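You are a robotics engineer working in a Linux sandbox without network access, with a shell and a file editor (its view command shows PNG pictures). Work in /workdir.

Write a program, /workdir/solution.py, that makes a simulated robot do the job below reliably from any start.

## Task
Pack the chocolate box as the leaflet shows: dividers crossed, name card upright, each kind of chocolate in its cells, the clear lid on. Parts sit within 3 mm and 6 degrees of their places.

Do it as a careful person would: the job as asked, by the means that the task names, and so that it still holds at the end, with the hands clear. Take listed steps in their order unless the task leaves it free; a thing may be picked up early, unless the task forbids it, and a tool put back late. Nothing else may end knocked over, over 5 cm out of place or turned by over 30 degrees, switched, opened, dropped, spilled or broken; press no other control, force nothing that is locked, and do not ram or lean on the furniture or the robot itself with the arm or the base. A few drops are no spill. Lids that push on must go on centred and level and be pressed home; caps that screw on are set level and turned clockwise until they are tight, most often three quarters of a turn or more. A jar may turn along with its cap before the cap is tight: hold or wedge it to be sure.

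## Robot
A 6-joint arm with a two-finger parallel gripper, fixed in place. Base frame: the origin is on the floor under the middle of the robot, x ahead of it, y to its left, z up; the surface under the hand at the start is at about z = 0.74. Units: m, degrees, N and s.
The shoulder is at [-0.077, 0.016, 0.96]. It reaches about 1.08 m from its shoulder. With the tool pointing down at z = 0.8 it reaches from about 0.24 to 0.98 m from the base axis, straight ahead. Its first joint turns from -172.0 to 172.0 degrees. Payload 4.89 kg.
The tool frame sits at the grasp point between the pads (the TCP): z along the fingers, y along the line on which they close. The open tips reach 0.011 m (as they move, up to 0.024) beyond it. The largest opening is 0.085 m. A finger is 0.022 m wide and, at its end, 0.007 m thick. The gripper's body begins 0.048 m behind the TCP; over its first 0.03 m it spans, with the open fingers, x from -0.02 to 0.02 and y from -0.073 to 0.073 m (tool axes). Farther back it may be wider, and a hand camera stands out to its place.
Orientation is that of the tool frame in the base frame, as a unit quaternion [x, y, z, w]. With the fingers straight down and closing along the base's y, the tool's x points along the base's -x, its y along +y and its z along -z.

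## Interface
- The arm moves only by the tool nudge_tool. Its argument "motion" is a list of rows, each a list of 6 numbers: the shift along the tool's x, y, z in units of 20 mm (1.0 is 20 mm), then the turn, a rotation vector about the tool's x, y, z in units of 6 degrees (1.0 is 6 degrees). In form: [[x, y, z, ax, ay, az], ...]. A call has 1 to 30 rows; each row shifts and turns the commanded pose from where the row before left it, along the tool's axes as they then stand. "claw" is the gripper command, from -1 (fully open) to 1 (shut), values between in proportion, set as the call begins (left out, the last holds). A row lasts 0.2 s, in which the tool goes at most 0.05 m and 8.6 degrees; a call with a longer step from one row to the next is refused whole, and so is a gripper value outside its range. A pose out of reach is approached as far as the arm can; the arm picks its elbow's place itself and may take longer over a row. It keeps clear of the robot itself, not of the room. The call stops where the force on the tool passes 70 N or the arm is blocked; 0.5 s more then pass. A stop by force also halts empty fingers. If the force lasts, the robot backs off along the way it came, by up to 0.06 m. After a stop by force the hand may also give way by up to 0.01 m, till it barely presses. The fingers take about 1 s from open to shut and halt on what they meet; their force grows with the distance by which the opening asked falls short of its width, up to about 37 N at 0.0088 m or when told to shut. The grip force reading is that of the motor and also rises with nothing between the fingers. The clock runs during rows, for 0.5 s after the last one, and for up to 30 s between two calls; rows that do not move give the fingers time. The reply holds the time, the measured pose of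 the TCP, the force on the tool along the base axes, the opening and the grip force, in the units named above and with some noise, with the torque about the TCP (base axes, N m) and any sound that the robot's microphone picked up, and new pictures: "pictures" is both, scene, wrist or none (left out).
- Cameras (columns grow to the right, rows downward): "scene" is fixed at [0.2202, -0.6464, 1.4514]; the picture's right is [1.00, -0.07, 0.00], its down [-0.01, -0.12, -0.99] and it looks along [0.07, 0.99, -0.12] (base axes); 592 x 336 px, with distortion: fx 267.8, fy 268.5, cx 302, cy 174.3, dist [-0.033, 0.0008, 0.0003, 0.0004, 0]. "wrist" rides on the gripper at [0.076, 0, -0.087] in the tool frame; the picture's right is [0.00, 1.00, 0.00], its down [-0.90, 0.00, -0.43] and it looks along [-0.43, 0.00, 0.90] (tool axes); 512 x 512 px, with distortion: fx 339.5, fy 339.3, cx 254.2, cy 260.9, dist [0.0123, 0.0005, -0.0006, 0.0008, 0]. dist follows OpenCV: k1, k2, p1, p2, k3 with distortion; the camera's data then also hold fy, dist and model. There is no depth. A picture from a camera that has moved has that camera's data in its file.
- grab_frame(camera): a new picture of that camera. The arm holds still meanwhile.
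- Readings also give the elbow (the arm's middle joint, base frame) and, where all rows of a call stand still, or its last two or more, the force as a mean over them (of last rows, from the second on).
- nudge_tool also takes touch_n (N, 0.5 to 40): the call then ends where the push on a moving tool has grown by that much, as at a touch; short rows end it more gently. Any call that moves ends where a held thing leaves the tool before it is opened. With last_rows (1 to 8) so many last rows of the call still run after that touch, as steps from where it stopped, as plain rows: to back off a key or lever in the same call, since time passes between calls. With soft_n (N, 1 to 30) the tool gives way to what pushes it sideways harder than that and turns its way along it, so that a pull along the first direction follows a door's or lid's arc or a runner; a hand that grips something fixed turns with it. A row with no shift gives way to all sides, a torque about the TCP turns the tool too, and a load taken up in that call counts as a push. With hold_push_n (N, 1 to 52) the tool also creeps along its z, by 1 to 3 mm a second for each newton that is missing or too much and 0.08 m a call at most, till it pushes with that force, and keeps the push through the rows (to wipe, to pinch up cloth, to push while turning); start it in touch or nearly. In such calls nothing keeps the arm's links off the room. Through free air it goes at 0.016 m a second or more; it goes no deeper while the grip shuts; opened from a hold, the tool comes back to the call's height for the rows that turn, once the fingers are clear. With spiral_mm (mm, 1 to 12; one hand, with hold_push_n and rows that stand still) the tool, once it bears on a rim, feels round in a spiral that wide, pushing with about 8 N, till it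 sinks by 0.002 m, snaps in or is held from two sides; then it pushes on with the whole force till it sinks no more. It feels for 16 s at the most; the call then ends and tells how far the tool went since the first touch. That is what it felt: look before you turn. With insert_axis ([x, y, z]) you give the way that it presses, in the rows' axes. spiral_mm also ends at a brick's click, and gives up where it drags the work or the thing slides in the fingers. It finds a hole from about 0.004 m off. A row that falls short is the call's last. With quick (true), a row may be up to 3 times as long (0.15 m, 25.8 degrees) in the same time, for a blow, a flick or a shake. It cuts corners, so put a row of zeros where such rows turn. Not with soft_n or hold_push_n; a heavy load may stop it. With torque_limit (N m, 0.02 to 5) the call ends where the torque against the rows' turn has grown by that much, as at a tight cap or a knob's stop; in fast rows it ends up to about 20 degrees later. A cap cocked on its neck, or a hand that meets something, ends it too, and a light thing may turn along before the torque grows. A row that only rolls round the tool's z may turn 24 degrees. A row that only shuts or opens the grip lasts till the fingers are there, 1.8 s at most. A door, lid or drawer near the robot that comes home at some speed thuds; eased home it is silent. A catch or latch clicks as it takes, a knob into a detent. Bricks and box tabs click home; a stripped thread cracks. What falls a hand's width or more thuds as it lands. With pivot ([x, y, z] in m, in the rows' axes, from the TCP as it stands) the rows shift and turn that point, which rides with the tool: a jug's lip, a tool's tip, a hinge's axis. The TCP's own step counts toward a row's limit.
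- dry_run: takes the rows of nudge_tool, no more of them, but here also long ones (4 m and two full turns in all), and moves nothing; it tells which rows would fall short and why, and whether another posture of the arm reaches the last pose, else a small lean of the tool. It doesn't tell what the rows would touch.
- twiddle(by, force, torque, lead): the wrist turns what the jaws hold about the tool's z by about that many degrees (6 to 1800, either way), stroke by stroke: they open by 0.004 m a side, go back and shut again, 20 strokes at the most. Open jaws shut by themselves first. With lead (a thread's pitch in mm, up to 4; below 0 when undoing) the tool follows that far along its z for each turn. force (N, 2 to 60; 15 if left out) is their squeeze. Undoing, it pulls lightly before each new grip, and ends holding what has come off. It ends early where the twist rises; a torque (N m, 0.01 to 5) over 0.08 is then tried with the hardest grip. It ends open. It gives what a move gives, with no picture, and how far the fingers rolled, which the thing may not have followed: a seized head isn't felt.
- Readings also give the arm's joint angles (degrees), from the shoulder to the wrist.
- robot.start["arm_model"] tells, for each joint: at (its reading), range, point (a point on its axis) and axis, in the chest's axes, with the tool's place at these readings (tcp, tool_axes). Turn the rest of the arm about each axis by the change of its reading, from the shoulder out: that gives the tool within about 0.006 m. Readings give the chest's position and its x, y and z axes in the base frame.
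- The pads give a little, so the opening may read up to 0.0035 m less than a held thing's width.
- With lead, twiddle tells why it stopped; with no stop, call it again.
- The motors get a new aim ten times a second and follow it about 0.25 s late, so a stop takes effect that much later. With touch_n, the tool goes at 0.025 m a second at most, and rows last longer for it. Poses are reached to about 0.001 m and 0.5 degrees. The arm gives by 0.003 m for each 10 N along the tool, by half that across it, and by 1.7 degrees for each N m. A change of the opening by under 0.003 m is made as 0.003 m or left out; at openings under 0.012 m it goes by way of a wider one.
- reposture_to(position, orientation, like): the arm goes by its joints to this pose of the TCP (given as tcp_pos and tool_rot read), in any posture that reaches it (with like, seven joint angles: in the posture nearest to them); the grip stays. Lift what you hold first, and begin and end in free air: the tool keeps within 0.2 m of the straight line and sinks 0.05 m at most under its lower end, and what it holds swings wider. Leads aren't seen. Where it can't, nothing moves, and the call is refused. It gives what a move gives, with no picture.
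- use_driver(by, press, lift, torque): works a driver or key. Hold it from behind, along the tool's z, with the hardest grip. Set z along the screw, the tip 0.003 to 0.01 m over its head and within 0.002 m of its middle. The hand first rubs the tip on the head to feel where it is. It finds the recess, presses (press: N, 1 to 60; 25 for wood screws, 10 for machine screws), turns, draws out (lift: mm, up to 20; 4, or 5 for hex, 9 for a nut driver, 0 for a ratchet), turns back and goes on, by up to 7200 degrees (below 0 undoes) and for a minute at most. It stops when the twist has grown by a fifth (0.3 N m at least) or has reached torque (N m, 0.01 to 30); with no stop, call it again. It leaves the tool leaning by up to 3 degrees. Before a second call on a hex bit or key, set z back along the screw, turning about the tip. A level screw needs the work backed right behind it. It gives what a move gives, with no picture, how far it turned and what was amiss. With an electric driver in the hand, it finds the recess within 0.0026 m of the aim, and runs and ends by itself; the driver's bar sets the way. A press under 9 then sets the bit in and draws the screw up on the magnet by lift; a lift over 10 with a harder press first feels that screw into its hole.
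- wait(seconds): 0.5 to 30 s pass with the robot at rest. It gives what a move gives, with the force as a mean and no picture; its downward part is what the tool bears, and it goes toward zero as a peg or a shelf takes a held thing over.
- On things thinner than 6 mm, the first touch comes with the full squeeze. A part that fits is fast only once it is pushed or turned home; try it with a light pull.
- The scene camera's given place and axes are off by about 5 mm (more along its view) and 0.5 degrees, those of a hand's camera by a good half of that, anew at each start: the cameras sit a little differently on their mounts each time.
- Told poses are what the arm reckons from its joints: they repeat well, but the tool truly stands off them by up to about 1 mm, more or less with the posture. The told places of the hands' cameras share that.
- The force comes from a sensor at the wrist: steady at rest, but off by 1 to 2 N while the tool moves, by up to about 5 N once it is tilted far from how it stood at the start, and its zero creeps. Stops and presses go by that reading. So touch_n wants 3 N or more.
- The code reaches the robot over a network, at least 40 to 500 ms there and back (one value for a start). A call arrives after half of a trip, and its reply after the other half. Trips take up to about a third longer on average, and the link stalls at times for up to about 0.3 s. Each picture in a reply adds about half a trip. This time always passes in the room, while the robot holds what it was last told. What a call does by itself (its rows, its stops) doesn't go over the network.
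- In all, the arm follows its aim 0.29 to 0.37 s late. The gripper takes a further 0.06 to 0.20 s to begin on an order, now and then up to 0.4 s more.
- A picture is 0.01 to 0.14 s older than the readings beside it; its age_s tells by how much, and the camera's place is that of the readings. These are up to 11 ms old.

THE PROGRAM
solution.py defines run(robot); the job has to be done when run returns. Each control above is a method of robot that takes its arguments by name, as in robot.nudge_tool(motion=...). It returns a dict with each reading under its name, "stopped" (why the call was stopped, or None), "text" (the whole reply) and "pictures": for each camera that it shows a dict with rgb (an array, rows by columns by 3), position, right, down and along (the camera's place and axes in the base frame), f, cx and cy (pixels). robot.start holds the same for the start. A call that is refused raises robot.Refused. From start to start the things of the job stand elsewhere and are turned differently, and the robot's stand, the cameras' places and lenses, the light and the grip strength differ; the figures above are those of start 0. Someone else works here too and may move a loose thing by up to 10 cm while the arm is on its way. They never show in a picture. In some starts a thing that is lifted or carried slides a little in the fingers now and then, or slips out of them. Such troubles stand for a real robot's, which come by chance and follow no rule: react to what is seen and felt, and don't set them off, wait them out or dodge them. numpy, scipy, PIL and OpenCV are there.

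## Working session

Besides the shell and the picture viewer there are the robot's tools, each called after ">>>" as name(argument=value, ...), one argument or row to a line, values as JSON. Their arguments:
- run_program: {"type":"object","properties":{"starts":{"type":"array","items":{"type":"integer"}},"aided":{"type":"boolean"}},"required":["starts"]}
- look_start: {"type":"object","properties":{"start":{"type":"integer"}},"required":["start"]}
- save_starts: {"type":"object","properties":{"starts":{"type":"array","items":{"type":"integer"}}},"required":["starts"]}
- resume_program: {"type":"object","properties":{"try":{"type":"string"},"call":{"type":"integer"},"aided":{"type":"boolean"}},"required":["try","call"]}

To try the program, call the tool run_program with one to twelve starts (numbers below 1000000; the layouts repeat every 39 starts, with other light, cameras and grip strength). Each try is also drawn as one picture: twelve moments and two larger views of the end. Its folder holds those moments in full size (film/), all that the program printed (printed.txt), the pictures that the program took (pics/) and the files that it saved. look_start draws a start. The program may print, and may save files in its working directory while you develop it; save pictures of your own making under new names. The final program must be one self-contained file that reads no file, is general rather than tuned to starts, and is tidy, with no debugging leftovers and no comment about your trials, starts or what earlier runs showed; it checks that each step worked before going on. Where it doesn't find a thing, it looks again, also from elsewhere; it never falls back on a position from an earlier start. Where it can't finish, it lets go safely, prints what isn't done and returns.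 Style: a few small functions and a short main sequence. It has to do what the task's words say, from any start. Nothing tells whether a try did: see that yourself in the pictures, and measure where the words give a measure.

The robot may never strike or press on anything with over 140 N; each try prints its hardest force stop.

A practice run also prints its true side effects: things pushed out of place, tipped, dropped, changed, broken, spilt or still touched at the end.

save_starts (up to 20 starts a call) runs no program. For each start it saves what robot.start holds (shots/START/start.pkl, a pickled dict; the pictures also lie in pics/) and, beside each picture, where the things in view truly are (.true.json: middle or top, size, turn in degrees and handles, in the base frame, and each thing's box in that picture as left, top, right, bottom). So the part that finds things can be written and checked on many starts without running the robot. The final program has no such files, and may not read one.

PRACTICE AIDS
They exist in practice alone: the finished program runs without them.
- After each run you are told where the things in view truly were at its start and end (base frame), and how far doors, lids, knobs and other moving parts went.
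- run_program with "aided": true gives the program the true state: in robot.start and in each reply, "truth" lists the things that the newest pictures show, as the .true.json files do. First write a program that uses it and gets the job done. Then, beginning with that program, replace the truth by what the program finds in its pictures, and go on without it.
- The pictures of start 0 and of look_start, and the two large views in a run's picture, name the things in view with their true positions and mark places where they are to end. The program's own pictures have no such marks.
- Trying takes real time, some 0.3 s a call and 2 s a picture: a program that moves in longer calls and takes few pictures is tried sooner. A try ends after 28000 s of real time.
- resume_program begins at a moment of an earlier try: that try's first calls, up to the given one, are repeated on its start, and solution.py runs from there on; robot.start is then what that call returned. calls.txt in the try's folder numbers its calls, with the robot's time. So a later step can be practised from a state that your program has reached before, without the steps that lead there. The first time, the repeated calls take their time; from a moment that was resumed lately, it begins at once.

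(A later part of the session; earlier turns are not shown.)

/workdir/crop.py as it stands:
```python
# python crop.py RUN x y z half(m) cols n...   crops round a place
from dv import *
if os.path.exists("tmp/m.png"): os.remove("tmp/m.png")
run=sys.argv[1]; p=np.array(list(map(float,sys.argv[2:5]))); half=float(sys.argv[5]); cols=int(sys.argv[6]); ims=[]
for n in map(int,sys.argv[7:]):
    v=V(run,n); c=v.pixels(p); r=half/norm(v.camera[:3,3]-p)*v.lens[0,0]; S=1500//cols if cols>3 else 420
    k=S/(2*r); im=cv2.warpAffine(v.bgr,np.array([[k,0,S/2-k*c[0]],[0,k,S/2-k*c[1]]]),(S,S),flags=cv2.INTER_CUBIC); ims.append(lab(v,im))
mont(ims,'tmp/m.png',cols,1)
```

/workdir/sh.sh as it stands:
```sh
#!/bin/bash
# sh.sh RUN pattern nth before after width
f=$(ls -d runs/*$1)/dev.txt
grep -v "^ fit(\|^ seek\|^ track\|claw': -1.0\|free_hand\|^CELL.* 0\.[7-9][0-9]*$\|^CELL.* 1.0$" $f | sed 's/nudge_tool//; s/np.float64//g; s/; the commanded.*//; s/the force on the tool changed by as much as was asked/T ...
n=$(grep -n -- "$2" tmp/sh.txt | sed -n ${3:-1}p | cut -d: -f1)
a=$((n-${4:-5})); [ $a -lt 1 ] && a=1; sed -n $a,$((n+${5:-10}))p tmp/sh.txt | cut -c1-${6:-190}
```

>>> run_program(
  starts=[125,126,101,102,104,105,106,107,108,109],
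)

```text
start 125: the program ran to its end; ended at 1236 s after 531 calls; force stops 0; side effects: none; picture: runs/028_start125/film.png
truly, at the start (base frame, m): chocolate box middle [0.262, 0.599, 0.751], turned 0.0 degrees; long divider middle [0.071, 0.573, 0.756], turned -1.0 degrees; long divider middle [0.072, 0.605, 0.756], turned -1.0 degrees; short divider middle [0.072, 0.637, 0.756], turned -1.0 degrees; short divider middle [0.073, 0.669, 0.756], turned -1.0 degrees; short divider middle [0.073, 0.701, 0.756], turned -1.0 degrees; name card middle [0.074, 0.733, 0.764], turned -1.0 degrees; dark chocolate middle [0.625, 0.778, 0.754], turned -92.0 degrees; dark chocolate middle [0.568, 0.449, 0.754], turned -164.0 degrees; dark chocolate middle [0.276, 0.452, 0.754], turned 45.0 degrees; dark chocolate middle [0.442, 0.731, 0.754], turned 103.0 degrees; milk chocolate middle [0.464, 0.586, 0.761], turned 83.0 degrees; milk chocolate middle [0.319, 0.371, 0.751], turned -135.0 degrees; milk chocolate middle [0.515, 0.462, 0.751], turned 80.0 degrees; milk chocolate middle [0.516, 0.77, 0.751], turned -76.0 degrees; pink chocolate middle [0.584, 0.571, 0.762], turned 120.0 degrees
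truly, at the end (base frame, m): chocolate box middle [0.264, 0.58, 0.751], turned 2.0 degrees; long divider middle [0.264, 0.597, 0.753], turned 2.0 degrees; long divider middle [0.265, 0.557, 0.753], turned -178.0 degrees; short divider middle [0.265, 0.577, 0.753], turned 92.0 degrees; short divider middle [0.225, 0.576, 0.753], turned 92.0 degrees; short divider middle [0.304, 0.578, 0.753], turned 92.0 degrees; name card middle [0.263, 0.642, 0.761], turned -178.0 degrees; dark chocolate middle [0.625, 0.778, 0.754], turned -92.0 degrees; dark chocolate middle [0.276, 0.452, 0.754], turned 45.0 degrees; dark chocolate middle [0.442, 0.731, 0.754], turned 103.0 degrees; milk chocolate middle [0.464, 0.586, 0.761], turned 83.0 degrees; milk chocolate middle [0.319, 0.371, 0.751], turned -135.0 degrees; milk chocolate middle [0.516, 0.77, 0.751], turned -76.0 degrees; pink chocolate middle [0.584, 0.571, 0.762], turned 120.0 degrees; pink chocolate middle [0.585, 0.627, 0.762], turned 26.0 degrees; white chocolate middle [0.385, 0.486, 0.75], turned 94.0 degrees
Trying again: it slipped out of the fingers
Trying again: it slipped out of the fingers
Trying again: it slipped out of the fingers
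Trying again: the short divider is not between the fingers
Trying again: the short divider is not between the fingers
Trying again: it slipped out of the fingers
The box is packed.

start 126: the program ran to its end; ended at 933 s after 450 calls; force stops 0; side effects: none; picture: runs/028_start126/film.png
truly, at the start (base frame, m): chocolate box middle [0.326, 0.596, 0.751], turned 1.0 degrees; long divider middle [0.119, 0.453, 0.756], turned 20.0 degrees; long divider middle [0.108, 0.484, 0.756], turned 20.0 degrees; short divider middle [0.097, 0.514, 0.756], turned 20.0 degrees; short divider middle [0.086, 0.544, 0.756], turned 20.0 degrees; short divider middle [0.076, 0.574, 0.756], turned 20.0 degrees; name card middle [0.065, 0.604, 0.764], turned 20.0 degrees; dark chocolate middle [0.258, 0.401, 0.754], turned 41.0 degrees; dark chocolate middle [0.502, 0.451, 0.754], turned -9.0 degrees; dark chocolate middle [0.755, 0.678, 0.754], turned -67.0 degrees; dark chocolate middle [0.467, 0.601, 0.764], turned -95.0 degrees; milk chocolate middle [0.208, 0.727, 0.751], turned -90.0 degrees; milk chocolate middle [0.685, 0.492, 0.751], turned -147.0 degrees; milk chocolate middle [0.506, 0.765, 0.751], turned -131.0 degrees; milk chocolate middle [0.445, 0.538, 0.761], turned -177.0 degrees; pink chocolate middle [0.596, 0.534, 0.762], turned -174.0 degrees
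truly, at the end (base frame, m): chocolate box middle [0.326, 0.599, 0.751], turned 1.0 degrees; long divider middle [0.325, 0.615, 0.753], turned 1.0 degrees; long divider middle [0.326, 0.575, 0.753], turned 1.0 degrees; short divider middle [0.325, 0.595, 0.753], turned 91.0 degrees; short divider middle [0.285, 0.595, 0.753], turned 91.0 degrees; short divider middle [0.365, 0.596, 0.753], turned 91.0 degrees; name card middle [0.324, 0.661, 0.761], turned 1.0 degrees; dark chocolate middle [0.258, 0.401, 0.754], turned 41.0 degrees; dark chocolate middle [0.502, 0.451, 0.754], turned -9.0 degrees; dark chocolate middle [0.755, 0.678, 0.754], turned -67.0 degrees; dark chocolate middle [0.467, 0.601, 0.764], turned -95.0 degrees; milk chocolate middle [0.208, 0.727, 0.751], turned -90.0 degrees; milk chocolate middle [0.506, 0.765, 0.751], turned -131.0 degrees; milk chocolate middle [0.445, 0.538, 0.761], turned -177.0 degrees; white chocolate middle [0.52, 0.538, 0.76], turned 147.0 degrees; white chocolate middle [0.611, 0.746, 0.75], turned 31.0 degrees
Trying again: it slipped out of the fingers
Trying again: it slipped out of the fingers
Trying again: it slipped out of the fingers
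Trying again: the name card is not between the fingers
The box is packed.

start 101: the program ran to its end; ended at 521 s after 250 calls; force stops 0; side effects: none; picture: runs/028_start101/film.png
truly, at the start (base frame, m): chocolate box middle [0.309, 0.666, 0.751], turned -2.0 degrees; long divider middle [0.128, 0.585, 0.756], turned 28.0 degrees; long divider middle [0.113, 0.613, 0.756], turned 28.0 degrees; short divider middle [0.098, 0.642, 0.756], turned 28.0 degrees; short divider middle [0.084, 0.67, 0.756], turned 28.0 degrees; short divider middle [0.069, 0.698, 0.756], turned 28.0 degrees; name card middle [0.054, 0.727, 0.764], turned 28.0 degrees; dark chocolate middle [0.69, 0.762, 0.754], turned -144.0 degrees; dark chocolate middle [0.408, 0.538, 0.754], turned -47.0 degrees; dark chocolate middle [0.627, 0.831, 0.754], turned 69.0 degrees; dark chocolate middle [0.514, 0.439, 0.754], turned 166.0 degrees; milk chocolate middle [0.319, 0.508, 0.751], turned 113.0 degrees; milk chocolate middle [0.47, 0.854, 0.751], turned 174.0 degrees; milk chocolate middle [0.621, 0.5, 0.751], turned -133.0 degrees; milk chocolate middle [0.458, 0.469, 0.751], turned -48.0 degrees; pink chocolate middle [0.743, 0.676, 0.752], turned -53.0 degrees
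truly, at the end (base frame, m): chocolate box middle [0.309, 0.667, 0.751], turned -2.0 degrees; long divider middle [0.309, 0.684, 0.753], turned -2.0 degrees; long divider middle [0.308, 0.644, 0.753], turned -2.0 degrees; short divider middle [0.308, 0.664, 0.753], turned 88.0 degrees; short divider middle [0.269, 0.665, 0.753], turned 88.0 degrees; short divider middle [0.349, 0.663, 0.753], turned 88.0 degrees; name card middle [0.311, 0.729, 0.761], turned -2.0 degrees; dark chocolate middle [0.408, 0.538, 0.754], turned -47.0 degrees; dark chocolate middle [0.514, 0.439, 0.754], turned 166.0 degrees; milk chocolate middle [0.319, 0.508, 0.751], turned 113.0 degrees; milk chocolate middle [0.47, 0.854, 0.751], turned 174.0 degrees; milk chocolate middle [0.458, 0.469, 0.751], turned -48.0 degrees; pink chocolate middle [0.743, 0.676, 0.752], turned -53.0 degrees; pink chocolate middle [0.418, 0.594, 0.753], turned -94.0 degrees; white chocolate middle [0.396, 0.454, 0.75], turned 81.0 degrees; white chocolate middle [0.481, 0.801, 0.75], turned -95.0 degrees
Trying again: it slipped out of the fingers
The box is packed.

start 102: the program ran to its end; ended at 861 s after 416 calls; force stops 0; side effects: none; picture: runs/028_start102/film.png
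truly, at the start (base frame, m): chocolate box middle [0.414, 0.604, 0.751], turned -4.0 degrees; long divider middle [0.167, 0.529, 0.756], turned -22.0 degrees; long divider middle [0.179, 0.558, 0.756], turned -22.0 degrees; short divider middle [0.191, 0.588, 0.756], turned -22.0 degrees; short divider middle [0.203, 0.618, 0.756], turned -22.0 degrees; short divider middle [0.214, 0.648, 0.756], turned -22.0 degrees; name card middle [0.226, 0.677, 0.764], turned -22.0 degrees; dark chocolate middle [0.347, 0.45, 0.754], turned 55.0 degrees; dark chocolate middle [0.511, 0.521, 0.753], turned -89.0 degrees; dark chocolate middle [0.807, 0.695, 0.754], turned 99.0 degrees; dark chocolate middle [0.406, 0.45, 0.754], turned -77.0 degrees; milk chocolate middle [0.592, 0.459, 0.751], turned -97.0 degrees; milk chocolate middle [0.776, 0.482, 0.751], turned 179.0 degrees; milk chocolate middle [0.7, 0.562, 0.761], turned 94.0 degrees; milk chocolate middle [0.552, 0.734, 0.751], turned -172.0 degrees; pink chocolate middle [0.569, 0.597, 0.762], turned -119.0 degrees
truly, at the end (base frame, m): chocolate box middle [0.415, 0.605, 0.751], turned -4.0 degrees; long divider middle [0.415, 0.621, 0.753], turned -4.0 degrees; long divider middle [0.413, 0.581, 0.753], turned -4.0 degrees; short divider middle [0.414, 0.601, 0.753], turned 86.0 degrees; short divider middle [0.374, 0.604, 0.753], turned 86.0 degrees; short divider middle [0.454, 0.599, 0.753], turned 86.0 degrees; name card middle [0.418, 0.667, 0.761], turned -4.0 degrees; dark chocolate middle [0.347, 0.45, 0.754], turned 55.0 degrees; dark chocolate middle [0.511, 0.521, 0.753], turned -89.0 degrees; dark chocolate middle [0.807, 0.695, 0.754], turned 99.0 degrees; dark chocolate middle [0.406,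 0.45, 0.754], turned -77.0 degrees; milk chocolate middle [0.552, 0.734, 0.751], turned -172.0 degrees; pink chocolate middle [0.569, 0.597, 0.762], turned -119.0 degrees; pink chocolate middle [0.632, 0.623, 0.762], turned 128.0 degrees; white chocolate middle [0.621, 0.738, 0.75], turned 55.0 degrees; white chocolate middle [0.618, 0.572, 0.76], turned -73.0 degrees
Trying again: it slipped out of the fingers
Trying again: it slipped out of the fingers
Trying again: it slipped out of the fingers
The box is packed.

start 104: the program ran to its end; ended at 1848 s after 840 calls; force stops 0; side effects: none; picture: runs/028_start104/film.png
truly, at the start (base frame, m): chocolate box middle [0.424, 0.596, 0.751], turned 4.0 degrees; long divider middle [0.15, 0.63, 0.756], turned -24.0 degrees; long divider middle [0.163, 0.659, 0.756], turned -24.0 degrees; short divider middle [0.176, 0.688, 0.756], turned -24.0 degrees; short divider middle [0.189, 0.717, 0.756], turned -24.0 degrees; short divider middle [0.202, 0.747, 0.756], turned -24.0 degrees; name card middle [0.215, 0.776, 0.764], turned -24.0 degrees; dark chocolate middle [0.428, 0.368, 0.754], turned 154.0 degrees; dark chocolate middle [0.457, 0.422, 0.754], turned -54.0 degrees; dark chocolate middle [0.768, 0.487, 0.754], turned -23.0 degrees; dark chocolate middle [0.58, 0.747, 0.754], turned 135.0 degrees; milk chocolate middle [0.256, 0.557, 0.751], turned 64.0 degrees; milk chocolate middle [0.75, 0.556, 0.761], turned 59.0 degrees; milk chocolate middle [0.625, 0.701, 0.751], turned -118.0 degrees; milk chocolate middle [0.571, 0.413, 0.751], turned -39.0 degrees; pink chocolate middle [0.683, 0.453, 0.752], turned 64.0 degrees
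truly, at the end (base frame, m): chocolate box middle [0.423, 0.595, 0.751], turned 4.0 degrees; long divider middle [0.421, 0.612, 0.753], turned -176.0 degrees; long divider middle [0.424, 0.572, 0.753], turned -176.0 degrees; short divider middle [0.423, 0.592, 0.753], turned -86.0 degrees; short divider middle [0.383, 0.589, 0.753], turned -86.0 degrees; short divider middle [0.463, 0.595, 0.753], turned -86.0 degrees; name card middle [0.418, 0.657, 0.761], turned 4.0 degrees; dark chocolate middle [0.428, 0.368, 0.754], turned 154.0 degrees; dark chocolate middle [0.457, 0.422, 0.754], turned -54.0 degrees; dark chocolate middle [0.768, 0.487, 0.754], turned -23.0 degrees; dark chocolate middle [0.58, 0.747, 0.754], turned 135.0 degrees; milk chocolate middle [0.256, 0.557, 0.751], turned 64.0 degrees; milk chocolate middle [0.75, 0.556, 0.761], turned 59.0 degrees; milk chocolate middle [0.625, 0.701, 0.751], turned -118.0 degrees; milk chocolate middle [0.571, 0.413, 0.751], turned -39.0 degrees; pink chocolate middle [0.683, 0.453, 0.752], turned 64.0 degrees
Trying again: it slipped out of the fingers
Trying again: it slipped out of the fingers
Trying again: the fingers met something at the short divider
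Trying again: the fingers met something at the short divider
Trying again: the short divider is not between the fingers
Trying again: it slipped out of the fingers
Trying again: it slipped out of the fingers
Trying again: it slipped out of the fingers
The box is packed.

start 105: the program ran to its end; ended at 1530 s after 645 calls; force stops 0; side effects: none; picture: runs/028_start105/film.png
truly, at the start (base frame, m): chocolate box middle [0.294, 0.571, 0.751], turned 179.0 degrees; long divider middle [0.071, 0.435, 0.756], turned -2.0 degrees; long divider middle [0.072, 0.467, 0.756], turned -2.0 degrees; short divider middle [0.073, 0.499, 0.756], turned -2.0 degrees; short divider middle [0.074, 0.531, 0.756], turned -2.0 degrees; short divider middle [0.075, 0.563, 0.756], turned -2.0 degrees; name card middle [0.076, 0.595, 0.764], turned -2.0 degrees; dark chocolate middle [0.356, 0.376, 0.754], turned -16.0 degrees; dark chocolate middle [0.589, 0.623, 0.764], turned -161.0 degrees; dark chocolate middle [0.558, 0.52, 0.764], turned 73.0 degrees; dark chocolate middle [0.73, 0.726, 0.754], turned 22.0 degrees; milk chocolate middle [0.23, 0.445, 0.751], turned -13.0 degrees; milk chocolate middle [0.675, 0.482, 0.751], turned -69.0 degrees; milk chocolate middle [0.733, 0.641, 0.751], turned -158.0 degrees; milk chocolate middle [0.732, 0.549, 0.751], turned -97.0 degrees; pink chocolate middle [0.664, 0.714, 0.752], turned -68.0 degrees
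truly, at the end (base frame, m): chocolate box middle [0.294, 0.577, 0.751], turned 179.0 degrees; long divider middle [0.294, 0.561, 0.753], turned -1.0 degrees; long divider middle [0.295, 0.601, 0.753], turned -1.0 degrees; short divider middle [0.295, 0.581, 0.753], turned 89.0 degrees; short divider middle [0.334, 0.581, 0.753], turned 89.0 degrees; short divider middle [0.254, 0.582, 0.753], turned 90.0 degrees; name card middle [0.294, 0.515, 0.761], turned -1.0 degrees; dark chocolate middle [0.348, 0.37, 0.754], turned -13.0 degrees; dark chocolate middle [0.589, 0.623, 0.764], turned -161.0 degrees; dark chocolate middle [0.558, 0.52, 0.764], turned 73.0 degrees; dark chocolate middle [0.73, 0.726, 0.754], turned 22.0 degrees; milk chocolate middle [0.23, 0.445, 0.751], turned -13.0 degrees; milk chocolate middle [0.675, 0.482, 0.751], turned -69.0 degrees; milk chocolate middle [0.733, 0.641, 0.751], turned -158.0 degrees; milk chocolate middle [0.732, 0.549, 0.751], turned -97.0 degrees; pink chocolate middle [0.664, 0.714, 0.752], turned -68.0 degrees
Trying again: it slipped out of the fingers
Trying again: it slipped out of the fingers
Trying again: it slipped out of the fingers
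Trying again: it slipped out of the fingers
Trying again: it slipped out of the fingers
Trying again: the short divider is not between the fingers
Trying again: it slipped out of the fingers
Trying again: it slipped out of the fingers
The box is packed.

start 106: the program ran to its end; ended at 1387 s after 677 calls; force stops 0; side effects: none; picture: runs/028_start106/film.png
truly, at the start (base frame, m): chocolate box middle [0.425, 0.611, 0.751], turned 4.0 degrees; long divider middle [0.196, 0.486, 0.756], turned -13.0 degrees; long divider middle [0.203, 0.517, 0.756], turned -13.0 degrees; short divider middle [0.211, 0.548, 0.756], turned -13.0 degrees; short divider middle [0.218, 0.579, 0.756], turned -13.0 degrees; short divider middle [0.226, 0.61, 0.756], turned -13.0 degrees; name card middle [0.233, 0.641, 0.764], turned -13.0 degrees; dark chocolate middle [0.665, 0.594, 0.764], turned -70.0 degrees; dark chocolate middle [0.753, 0.524, 0.764], turned -28.0 degrees; dark chocolate middle [0.464, 0.361, 0.754], turned -39.0 degrees; dark chocolate middle [0.543, 0.734, 0.754], turned -147.0 degrees; milk chocolate middle [0.561, 0.66, 0.761], turned 76.0 degrees; milk chocolate middle [0.652, 0.701, 0.755], turned -16.0 degrees; milk chocolate middle [0.839, 0.609, 0.751], turned 160.0 degrees; milk chocolate middle [0.84, 0.668, 0.751], turned -164.0 degrees; pink chocolate middle [0.495, 0.444, 0.752], turned 98.0 degrees
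truly, at the end (base frame, m): chocolate box middle [0.425, 0.615, 0.751], turned 6.0 degrees; long divider middle [0.423, 0.632, 0.753], turned 6.0 degrees; long divider middle [0.427, 0.592, 0.753], turned 6.0 degrees; short divider middle [0.424, 0.612, 0.753], turned 96.0 degrees; short divider middle [0.385, 0.608, 0.753], turned 96.0 degrees; short divider middle [0.465, 0.616, 0.753], turned 96.0 degrees; name card middle [0.419, 0.677, 0.761], turned -174.0 degrees; dark chocolate middle [0.665, 0.594, 0.764], turned -70.0 degrees; dark chocolate middle [0.753, 0.524, 0.764], turned -28.0 degrees; dark chocolate middle [0.464, 0.361, 0.754], turned -39.0 degrees; dark chocolate middle [0.543, 0.734, 0.754], turned -147.0 degrees; milk chocolate middle [0.561, 0.66, 0.761], turned 76.0 degrees; milk chocolate middle [0.652, 0.701, 0.755], turned -16.0 degrees; milk chocolate middle [0.839, 0.609, 0.751], turned 160.0 degrees; milk chocolate middle [0.84, 0.668, 0.751], turned -164.0 degrees; pink chocolate middle [0.495, 0.444, 0.752], turned 98.0 degrees
Trying again: it slipped out of the fingers
Trying again: it slipped out of the fingers
Trying again: it slipped out of the fingers
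Trying again: it slipped out of the fingers
Trying again: the name card does not go into its slots
Trying again: it slipped out of the fingers
The box is packed.

start 107: the program ran to its end; ended at 1874 s after 781 calls; force stops 0; side effects: none; picture: runs/028_start107/film.png
truly, at the start (base frame, m): chocolate box middle [0.325, 0.595, 0.751], turned 96.0 degrees; long divider middle [0.138, 0.46, 0.756], turned 8.0 degrees; long divider middle [0.134, 0.492, 0.756], turned 8.0 degrees; short divider middle [0.129, 0.523, 0.756], turned 8.0 degrees; short divider middle [0.124, 0.555, 0.756], turned 8.0 degrees; short divider middle [0.12, 0.587, 0.756], turned 8.0 degrees; name card middle [0.115, 0.618, 0.764], turned 8.0 degrees; dark chocolate middle [0.517, 0.824, 0.754], turned 33.0 degrees; dark chocolate middle [0.536, 0.571, 0.764], turned -129.0 degrees; dark chocolate middle [0.445, 0.498, 0.754], turned -51.0 degrees; dark chocolate middle [0.713, 0.496, 0.754], turned 87.0 degrees; milk chocolate middle [0.665, 0.616, 0.761], turned -36.0 degrees; milk chocolate middle [0.486, 0.771, 0.751], turned -179.0 degrees; milk chocolate middle [0.364, 0.438, 0.751], turned -160.0 degrees; milk chocolate middle [0.615, 0.759, 0.751], turned -7.0 degrees; pink chocolate middle [0.64, 0.568, 0.762], turned 6.0 degrees
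truly, at the end (base frame, m): chocolate box middle [0.55, 0.387, 0.768], turned 102.0 degrees; long divider middle [0.534, 0.383, 0.765], turned 102.0 degrees; long divider middle [0.572, 0.391, 0.774], turned 102.0 degrees; short divider middle [0.553, 0.387, 0.77], turned 12.0 degrees; short divider middle [0.56, 0.348, 0.77], turned 12.0 degrees; short divider middle [0.544, 0.426, 0.77], turned 12.0 degrees; name card middle [0.263, 0.433, 0.756], turned -65.0 degrees; dark chocolate middle [0.517, 0.824, 0.754], turned 33.0 degrees; dark chocolate middle [0.536, 0.571, 0.764], turned -129.0 degrees; dark chocolate middle [0.444, 0.494, 0.754], turned -47.0 degrees; dark chocolate middle [0.713, 0.496, 0.754], turned 87.0 degrees; milk chocolate middle [0.665, 0.616, 0.761], turned -36.0 degrees; milk chocolate middle [0.486, 0.771, 0.751], turned -179.0 degrees; milk chocolate middle [0.349, 0.429, 0.751], turned -172.0 degrees; milk chocolate middle [0.615, 0.759, 0.751], turned -7.0 degrees; pink chocolate middle [0.64, 0.568, 0.762], turned 6.0 degrees
Trying again: it slipped out of the fingers
Trying again: it slipped out of the fingers
Trying again: it slipped out of the fingers
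Trying again: it slipped out of the fingers
Trying again: it slipped out of the fingers
Trying again: the fingers met something at the name card
Trying again: the name card is not to be seen
Trying again: the fingers met something at the name card
Trying again: the name card is not between the fingers
Trying again: the box is not where it seemed to be
Trying again: it slipped out of the fingers
Not done: name card, chocolates, lid

start 108: the program ran to its end; ended at 2117 s after 939 calls; force stops 0; side effects: none; picture: runs/028_start108/film.png
truly, at the start (base frame, m): chocolate box middle [0.42, 0.604, 0.751], turned 0.0 degrees; long divider middle [0.195, 0.425, 0.756], turned -4.0 degrees; long divider middle [0.197, 0.457, 0.756], turned -4.0 degrees; short divider middle [0.199, 0.489, 0.756], turned -4.0 degrees; short divider middle [0.201, 0.52, 0.756], turned -4.0 degrees; short divider middle [0.203, 0.552, 0.756], turned -4.0 degrees; name card middle [0.205, 0.584, 0.764], turned -4.0 degrees; dark chocolate middle [0.676, 0.461, 0.754], turned -55.0 degrees; dark chocolate middle [0.429, 0.402, 0.754], turned -14.0 degrees; dark chocolate middle [0.577, 0.404, 0.754], turned 89.0 degrees; dark chocolate middle [0.83, 0.501, 0.754], turned 9.0 degrees; milk chocolate middle [0.282, 0.673, 0.751], turned 108.0 degrees; milk chocolate middle [0.489, 0.488, 0.751], turned 85.0 degrees; milk chocolate middle [0.736, 0.616, 0.761], turned -89.0 degrees; milk chocolate middle [0.78, 0.734, 0.751], turned 147.0 degrees; pink chocolate middle [0.347, 0.462, 0.752], turned 130.0 degrees
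truly, at the end (base frame, m): chocolate box middle [0.42, 0.603, 0.751], turned 0.0 degrees; long divider middle [0.42, 0.619, 0.753], turned -180.0 degrees; long divider middle [0.42, 0.579, 0.753], turned 0.0 degrees; short divider middle [0.42, 0.599, 0.753], turned -90.0 degrees; short divider middle [0.38, 0.599, 0.753], turned 90.0 degrees; short divider middle [0.46, 0.599, 0.753], turned 90.0 degrees; name card middle [0.421, 0.665, 0.761], turned 0.0 degrees; dark chocolate middle [0.429, 0.402, 0.754], turned -14.0 degrees; milk chocolate middle [0.282, 0.673, 0.751], turned 108.0 degrees; milk chocolate middle [0.489, 0.488, 0.751], turned 85.0 degrees; milk chocolate middle [0.736, 0.616, 0.761], turned -89.0 degrees; pink chocolate middle [0.347, 0.462, 0.752], turned 130.0 degrees; white chocolate middle [0.676, 0.73, 0.75], turned 66.0 degrees; clear lid middle [0.408, 0.774, 0.767], turned -2.0 degrees; marble slab middle [0.653, 0.612, 0.745], turned 1.0 degrees; divider holder middle [0.187, 0.491, 0.746], turned -1.0 degrees
Trying again: it slipped out of the fingers
Trying again: it slipped out of the fingers
Trying again: it slipped out of the fingers
Trying again: it slipped out of the fingers
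Trying again: the fingers met something at the short divider
Trying again: the fingers met something at the short divider
Trying again: the fingers met something at the short divider
Trying again: the fingers met something at the short divider
Trying again: the fingers met something at the short divider
Trying again: the name card is not where it stood
Trying again: it slipped out of the fingers
The box is packed.

start 109: the program ran to its end; ended at 730 s after 310 calls; force stops 0; side effects: none; picture: runs/028_start109/film.png
truly, at the start (base frame, m): chocolate box middle [0.432, 0.608, 0.751], turned 1.0 degrees; long divider middle [0.178, 0.584, 0.756], turned -23.0 degrees; long divider middle [0.19, 0.614, 0.756], turned -23.0 degrees; short divider middle [0.203, 0.643, 0.756], turned -23.0 degrees; short divider middle [0.215, 0.673, 0.756], turned -23.0 degrees; short divider middle [0.227, 0.702, 0.756], turned -23.0 degrees; name card middle [0.24, 0.732, 0.764], turned -23.0 degrees; dark chocolate middle [0.566, 0.783, 0.754], turned 149.0 degrees; dark chocolate middle [0.463, 0.407, 0.754], turned 44.0 degrees; dark chocolate middle [0.662, 0.318, 0.754], turned 68.0 degrees; dark chocolate middle [0.552, 0.387, 0.754], turned -113.0 degrees; milk chocolate middle [0.811, 0.61, 0.751], turned 139.0 degrees; milk chocolate middle [0.538, 0.46, 0.751], turned -94.0 degrees; milk chocolate middle [0.806, 0.737, 0.751], turned 148.0 degrees; milk chocolate middle [0.701, 0.736, 0.751], turned -133.0 degrees; pink chocolate middle [0.456, 0.481, 0.752], turned 114.0 degrees
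truly, at the end (base frame, m): chocolate box middle [0.432, 0.608, 0.751], turned 1.0 degrees; long divider middle [0.432, 0.624, 0.753], turned 1.0 degrees; long divider middle [0.433, 0.567, 0.746], turned 1.0 degrees; short divider middle [0.203, 0.644, 0.756], turned -23.0 degrees; short divider middle [0.215, 0.673, 0.756], turned -23.0 degrees; short divider middle [0.228, 0.703, 0.756], turned -23.0 degrees; name card middle [0.24, 0.732, 0.764], turned -23.0 degrees; dark chocolate middle [0.566, 0.783, 0.754], turned 149.0 degrees; dark chocolate middle [0.463, 0.407, 0.754], turned 44.0 degrees; dark chocolate middle [0.552, 0.387, 0.754], turned -113.0 degrees; milk chocolate middle [0.806, 0.737, 0.751], turned 148.0 degrees; milk chocolate middle [0.701, 0.736, 0.751], turned -133.0 degrees; pink chocolate middle [0.456, 0.481, 0.752], turned 114.0 degrees; pink chocolate middle [0.395, 0.422, 0.752], turned 37.0 degrees; white chocolate middle [0.595, 0.544, 0.76], turned 165.0 degrees; white chocolate middle [0.712, 0.492, 0.75], turned 180.0 degrees
Trying again: it slipped out of the fingers
Trying again: it slipped out of the fingers
Trying again: the fingers met something at the long divider
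Trying again: the fingers met something at the long divider
Trying again: the fingers met something at the long divider
Trying again: the fingers met something at the long divider
Trying again: the fingers met something at the long divider
Trying again: the fingers met something at the long divider
Trying again: the fingers met something at the long divider
Not done: long divider, short divider, short divider, short divider, name card, chocolates, lid
```

```bash
cd /workdir && F='find_fallen\|recover TROUBLE\|fit_part TROUBLE\|MARKS\|claw.: 0\|^look\|^ find_part\|^ set_up(\|^ lower'; ./sh.sh 028_start109 "DROP at" 2 0 48 175 | grep -v "$F" | uniq | head -22; echo; ./sh.sh 028_start107 "DROP at" 5 0 110 165 | grep -v "$F" | uniq | head -48
```

```text
DROP at [431.9, 584.7, 828.7] yaw -179.30 tilt 165.7
   #134  {'claw': 1.0} tcp [0.4318, 0.5849, 0.8287] F [-0.2, 0.1, 0.3] w 0.0 g 34.1
 insert TROUBLE it slipped out of the fingers
MIDDLE [432.5, 567.5, 748.5] yaw 1.04 tilt 100.4
 plan_rescue(., long divider, [432.4, 575.5, 747.0] yaw 1.04 tilt 90.0) -> (([432.5, 567.5, 770.0] yaw -178.96 tilt 180.0, [-0.0, 8.0, 22.9] yaw 180.00 tilt 90.0, 0.0270), -3.
   #159  {'touch_n': 4} tcp [0.4323, 0.5674, 0.7807] F [0.2, 0.2, 1.0] w 0.0277 g 0.3 STOP stopped in row 12: TOUCH
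 set_up TROUBLE the fingers met something at the long divider
MIDDLE [432.7, 567.4, 748.8] yaw 1.04 tilt 100.7
 plan_rescue(., long divider, [432.5, 575.4, 747.3] yaw 1.04 tilt 90.0) -> (([432.7, 567.4, 770.2] yaw -178.96 tilt 180.0, [-0.0, 8.0, 22.9] yaw 180.00 tilt 90.0, 0.0270), -4.
   #184  {'touch_n': 4} tcp [0.4323, 0.5682, 0.7808] F [-0.2, 0.3, 1.3] w 0.0269 g 0.1 STOP stopped in row 12: TOUCH
 set_up TROUBLE the fingers met something at the long divider
MIDDLE [432.8, 567.3, 748.8] yaw 1.04 tilt 100.6
 plan_rescue(., long divider, [432.6, 575.3, 747.3] yaw 1.04 tilt 90.0) -> (([417.8, 567.0, 770.2] yaw -178.96 tilt 180.0, [-15.0, 8.0, 22.9] yaw 180.00 tilt 90.0, 0.0270), -5
   #209  {'touch_n': 4} tcp [0.4172, 0.5672, 0.7806] F [0.0, 0.2, 1.3] w 0.0269 g 0.2 STOP stopped in row 12: TOUCH
 set_up TROUBLE the fingers met something at the long divider

DROP at [265.5, 433.1, 836.4] yaw -64.59 tilt 177.0
   #780  {'claw': 1.0} tcp [0.2655, 0.4331, 0.8364] F [-0.5, -0.2, -0.1] w 0.0 g 16.8
 insert TROUBLE it slipped out of the fingers
```

```bash
cd /workdir && F='find_fallen\|recover TROUBLE\|fit_part TROUBLE\|MARKS\|claw.: 0\|^look\|^ find_part\|^ lower'; ./sh.sh 028_start107 "DROP at" 4 0 150 150 | grep -v "$F" | uniq | head -60; python crop.py 028_start109 0.4325 0.5675 0.748 0.11 4 147 149 151 153
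```

```text
DROP at [265.8, 589.9, 854.6] yaw -83.67 tilt 154.0
   #388  {'claw': 1.0} tcp [0.2659, 0.5899, 0.8546] F [-1.0, 0.9, 0.6] w 0.0 g 16.7
 insert TROUBLE it slipped out of the fingers
MIDDLE [255.8, 590.0, 755.6] yaw 96.30 tilt 23.7
 plan_rescue(., name card, [249.4, 589.4, 740.9] yaw 96.30 tilt 23.7) -> (([256.7, 590.0, 788.1] yaw -83.70 tilt 173.6, [0.0, 0.0, 49.4] yaw 180.00 ti
   #413  {'touch_n': 4} tcp [0.2568, 0.5896, 0.7843] F [-0.9, -0.8, 0.2] w 0.0191 g 0.0
   #414  {'claw': 1.0} tcp [0.2565, 0.5899, 0.7858] F [-0.3, -0.5, 2.7] w 0.0061 g 20.2
 set_up TROUBLE it slipped out of the fingers
MIDDLE [273.6, 590.9, 753.6] yaw 95.96 tilt 43.8
 plan_rescue(., name card, [262.6, 589.8, 742.1] yaw 95.96 tilt 43.8) -> (([285.4, 651.3, 781.7] yaw -84.04 tilt 151.2, [59.0, 0.0, 49.4] yaw 180.00 t
   #441  {'touch_n': 4} tcp [0.2841, 0.6515, 0.7786] F [-0.6, 0.7, 0.6] w 0.0189 g 0.4
   #442  {'claw': 1.0} tcp [0.2841, 0.6521, 0.7794] F [-1.8, 0.7, 3.7] w 0.0088 g 20.9
   #447  {'touch_n': 4} tcp [0.5184, 0.3714, 0.7894] F [-0.1, -0.3, 1.1] w 0.0071 g 21.2 STOP stopped in row 16: TOUCH
 set_up(., ., name card, [262.6, 589.8, 742.1] yaw 95.96 tilt 43.8) -> None
MIDDLE [520.3, 431.5, 757.2] yaw 93.34 tilt 3.3
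 plan_rescue(., name card, [519.4, 431.4, 773.2] yaw 93.34 tilt 176.7) -> (([518.4, 431.3, 790.6] yaw -86.66 tilt 176.7, [-0.0, -0.0, 17.4] yaw 180.00
   #472  {'touch_n': 4} tcp [0.5182, 0.4315, 0.7963] F [-0.4, 0.4, 1.5] w 0.0195 g 0.2 STOP stopped in row 16: TOUCH
 set_up TROUBLE the fingers met something at the name card
MIDDLE [520.6, 431.3, 757.2] yaw 93.46 tilt 2.8
 plan_rescue(., name card, [519.8, 431.2, 773.2] yaw 93.46 tilt 177.2) -> (([518.9, 431.1, 790.5] yaw -86.54 tilt 177.2, [-0.0, -0.0, 17.4] yaw 180.00
   #554  {'touch_n': 4} tcp [0.5186, 0.431, 0.7959] F [-0.9, -0.1, 0.4] w 0.0195 g 0.2 STOP stopped in row 15: TOUCH
 set_up TROUBLE the fingers met something at the name card
MIDDLE [520.7, 431.6, 757.4] yaw 93.56 tilt 3.1
 plan_rescue(., name card, [519.8, 431.5, 773.4] yaw 93.56 tilt 176.9) -> (([517.9, 446.4, 790.8] yaw -86.44 tilt 176.9, [15.0, -0.0, 17.4] yaw 180.00
   #579  {'touch_n': 4} tcp [0.5184, 0.447, 0.787] F [-1.0, 0.1, 1.0] w 0.0195 g 0.1
   #580  {'claw': 1.0} tcp [0.5183, 0.447, 0.7873] F [-1.2, -0.9, 1.1] w 0.0105 g 20.5
   #584  {'touch_n': 4} tcp [0.4845, 0.3728, 0.786] F [0.9, -0.5, -0.5] w 0.0105 g 21.2 STOP stopped in row 15: TOUCH
 set_up(., ., name card, [519.8, 431.5, 773.4] yaw 93.56 tilt 176.9) -> None
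MIDDLE [479.1, 388.3, 757.1] yaw 128.91 tilt 0.9
 plan_rescue(., name card, [479.3, 388.4, 741.1] yaw 128.91 tilt 0.9) -> (([478.7, 388.0, 790.6] yaw 128.91 tilt 179.1, [0.0, 0.0, 49.4] yaw -0.00 til
 recover(., ., name card) -> [479.2, 388.4, 741.1] yaw 128.91 tilt 0.0
 fit_slot(., name card, [479.2, 388.4, 741.1] yaw 128.91 tilt 0.0) -> ([479.6, 387.3, 741.1] yaw 128.89 tilt 0.0, 0.9952)
 fit_slot(., name card, [479.6, 387.3, 741.1] yaw 128.89 tilt 0.0) -> ([479.5, 387.5, 741.1] yaw 128.91 tilt 0.0, 1.0000)
   #610  {'touch_n': 6} tcp [0.4799, 0.3876, 0.7892] F [-0.3, -0.6, 1.4] w 0.0181 g 0.1
   #611  {'claw': 1.0} tcp [0.4799, 0.3876, 0.7892] F [-0.2, -0.4, 0.4] w 0.008 g 20.4
 take_part TROUBLE the name card is not between the fingers
MIDDLE [476.6, 385.9, 757.2] yaw 128.32 tilt 14.0
 plan_rescue(., name card, [473.5, 383.5, 741.7] yaw 128.32 tilt 14.0) -> (([478.0, 387.0, 790.3] yaw 128.32 tilt 179.0, [0.0, 0.0, 49.4] yaw -0.00 ti
   #639  {'touch_n': 4} tcp [0.4772, 0.3865, 0.7887] F [-0.3, -0.3, 1.5] w 0.0189 g 0.0 STOP stopped in row 17: TOUCH
   #640  {'claw': 1.0} tcp [0.4772, 0.3865, 0.7889] F [-0.5, 0.1, 0.9] w 0.008 g 20.6
   #644  {'touch_n': 4} tcp [0.4802, 0.3903, 0.7892] F [-0.3, -0.5, 1.5] w 0.008 g 20.7 STOP stopped in row 16: TOUCH
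 set_up(., ., name card, [473.5, 383.5, 741.7] yaw 128.32 tilt 14.0) -> None
MIDDLE [480.0, 371.0, 757.1] yaw 82.49 tilt 164.1
 plan_rescue(., name card, [484.4, 370.5, 741.7] yaw 82.49 tilt 15.9) -> (([477.2, 371.4, 790.2] yaw -97.51 tilt 179.1, [0.0, 0.0, 49.4] yaw 180.00 ti
   #669  {'touch_n': 4} tcp [0.4768, 0.3712, 0.786] F [-0.2, 0.2, 0.1] w 0.0189 g 0.1
   #670  {'claw': 1.0} tcp [0.4768, 0.3711, 0.7859] F [-0.4, -0.7, -0.2] w 0.0084 g 20.7
   #674  {'touch_n': 4} tcp [0.4791, 0.3899, 0.7859] F [0.0, -0.4, 1.2] w 0.0084 g 20.5 STOP stopped in row 19: TOUCH
 set_up(., ., name card, [484.4, 370.5, 741.7] yaw 82.49 tilt 15.9) -> None
MIDDLE [476.8, 369.7, 757.2] yaw 103.24 tilt 0.4
 plan_rescue(., name card, [476.7, 369.7, 741.2] yaw 103.24 tilt 0.4) -> (([477.0, 369.7, 790.6] yaw -76.76 tilt 179.6, [0.0, 0.0, 49.4] yaw 180.00 ti
 recover(., ., name card) -> [476.8, 369.7, 741.2] yaw 103.24 tilt 0.0
 fit_slot(., name card, [476.8, 369.7, 741.2] yaw 103.24 tilt 0.0) -> ([477.2, 369.0, 741.2] yaw 103.21 tilt 0.0, 1.0000)
 fit_slot(., name card, [477.2, 369.0, 741.2] yaw 103.21 tilt 0.0) -> ([477.2, 368.8, 741.2] yaw 103.19 tilt 0.0, 1.0000)
   #700  {'touch_n': 6} tcp [0.4776, 0.369, 0.7895] F [-0.3, -0.9, 0.5] w 0.0181 g 0.0
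   #701  {'claw': 1.0} tcp [0.4776, 0.369, 0.7894] F [-0.4, -1.0, 0.6] w 0.0027 g 16.8
 take_part(., ., name card, [476.8, 369.7, 741.2] yaw 103.24 tilt 0.0) -> [0.3, 0.0, 48.3] yaw 180.00 tilt 180.0
```

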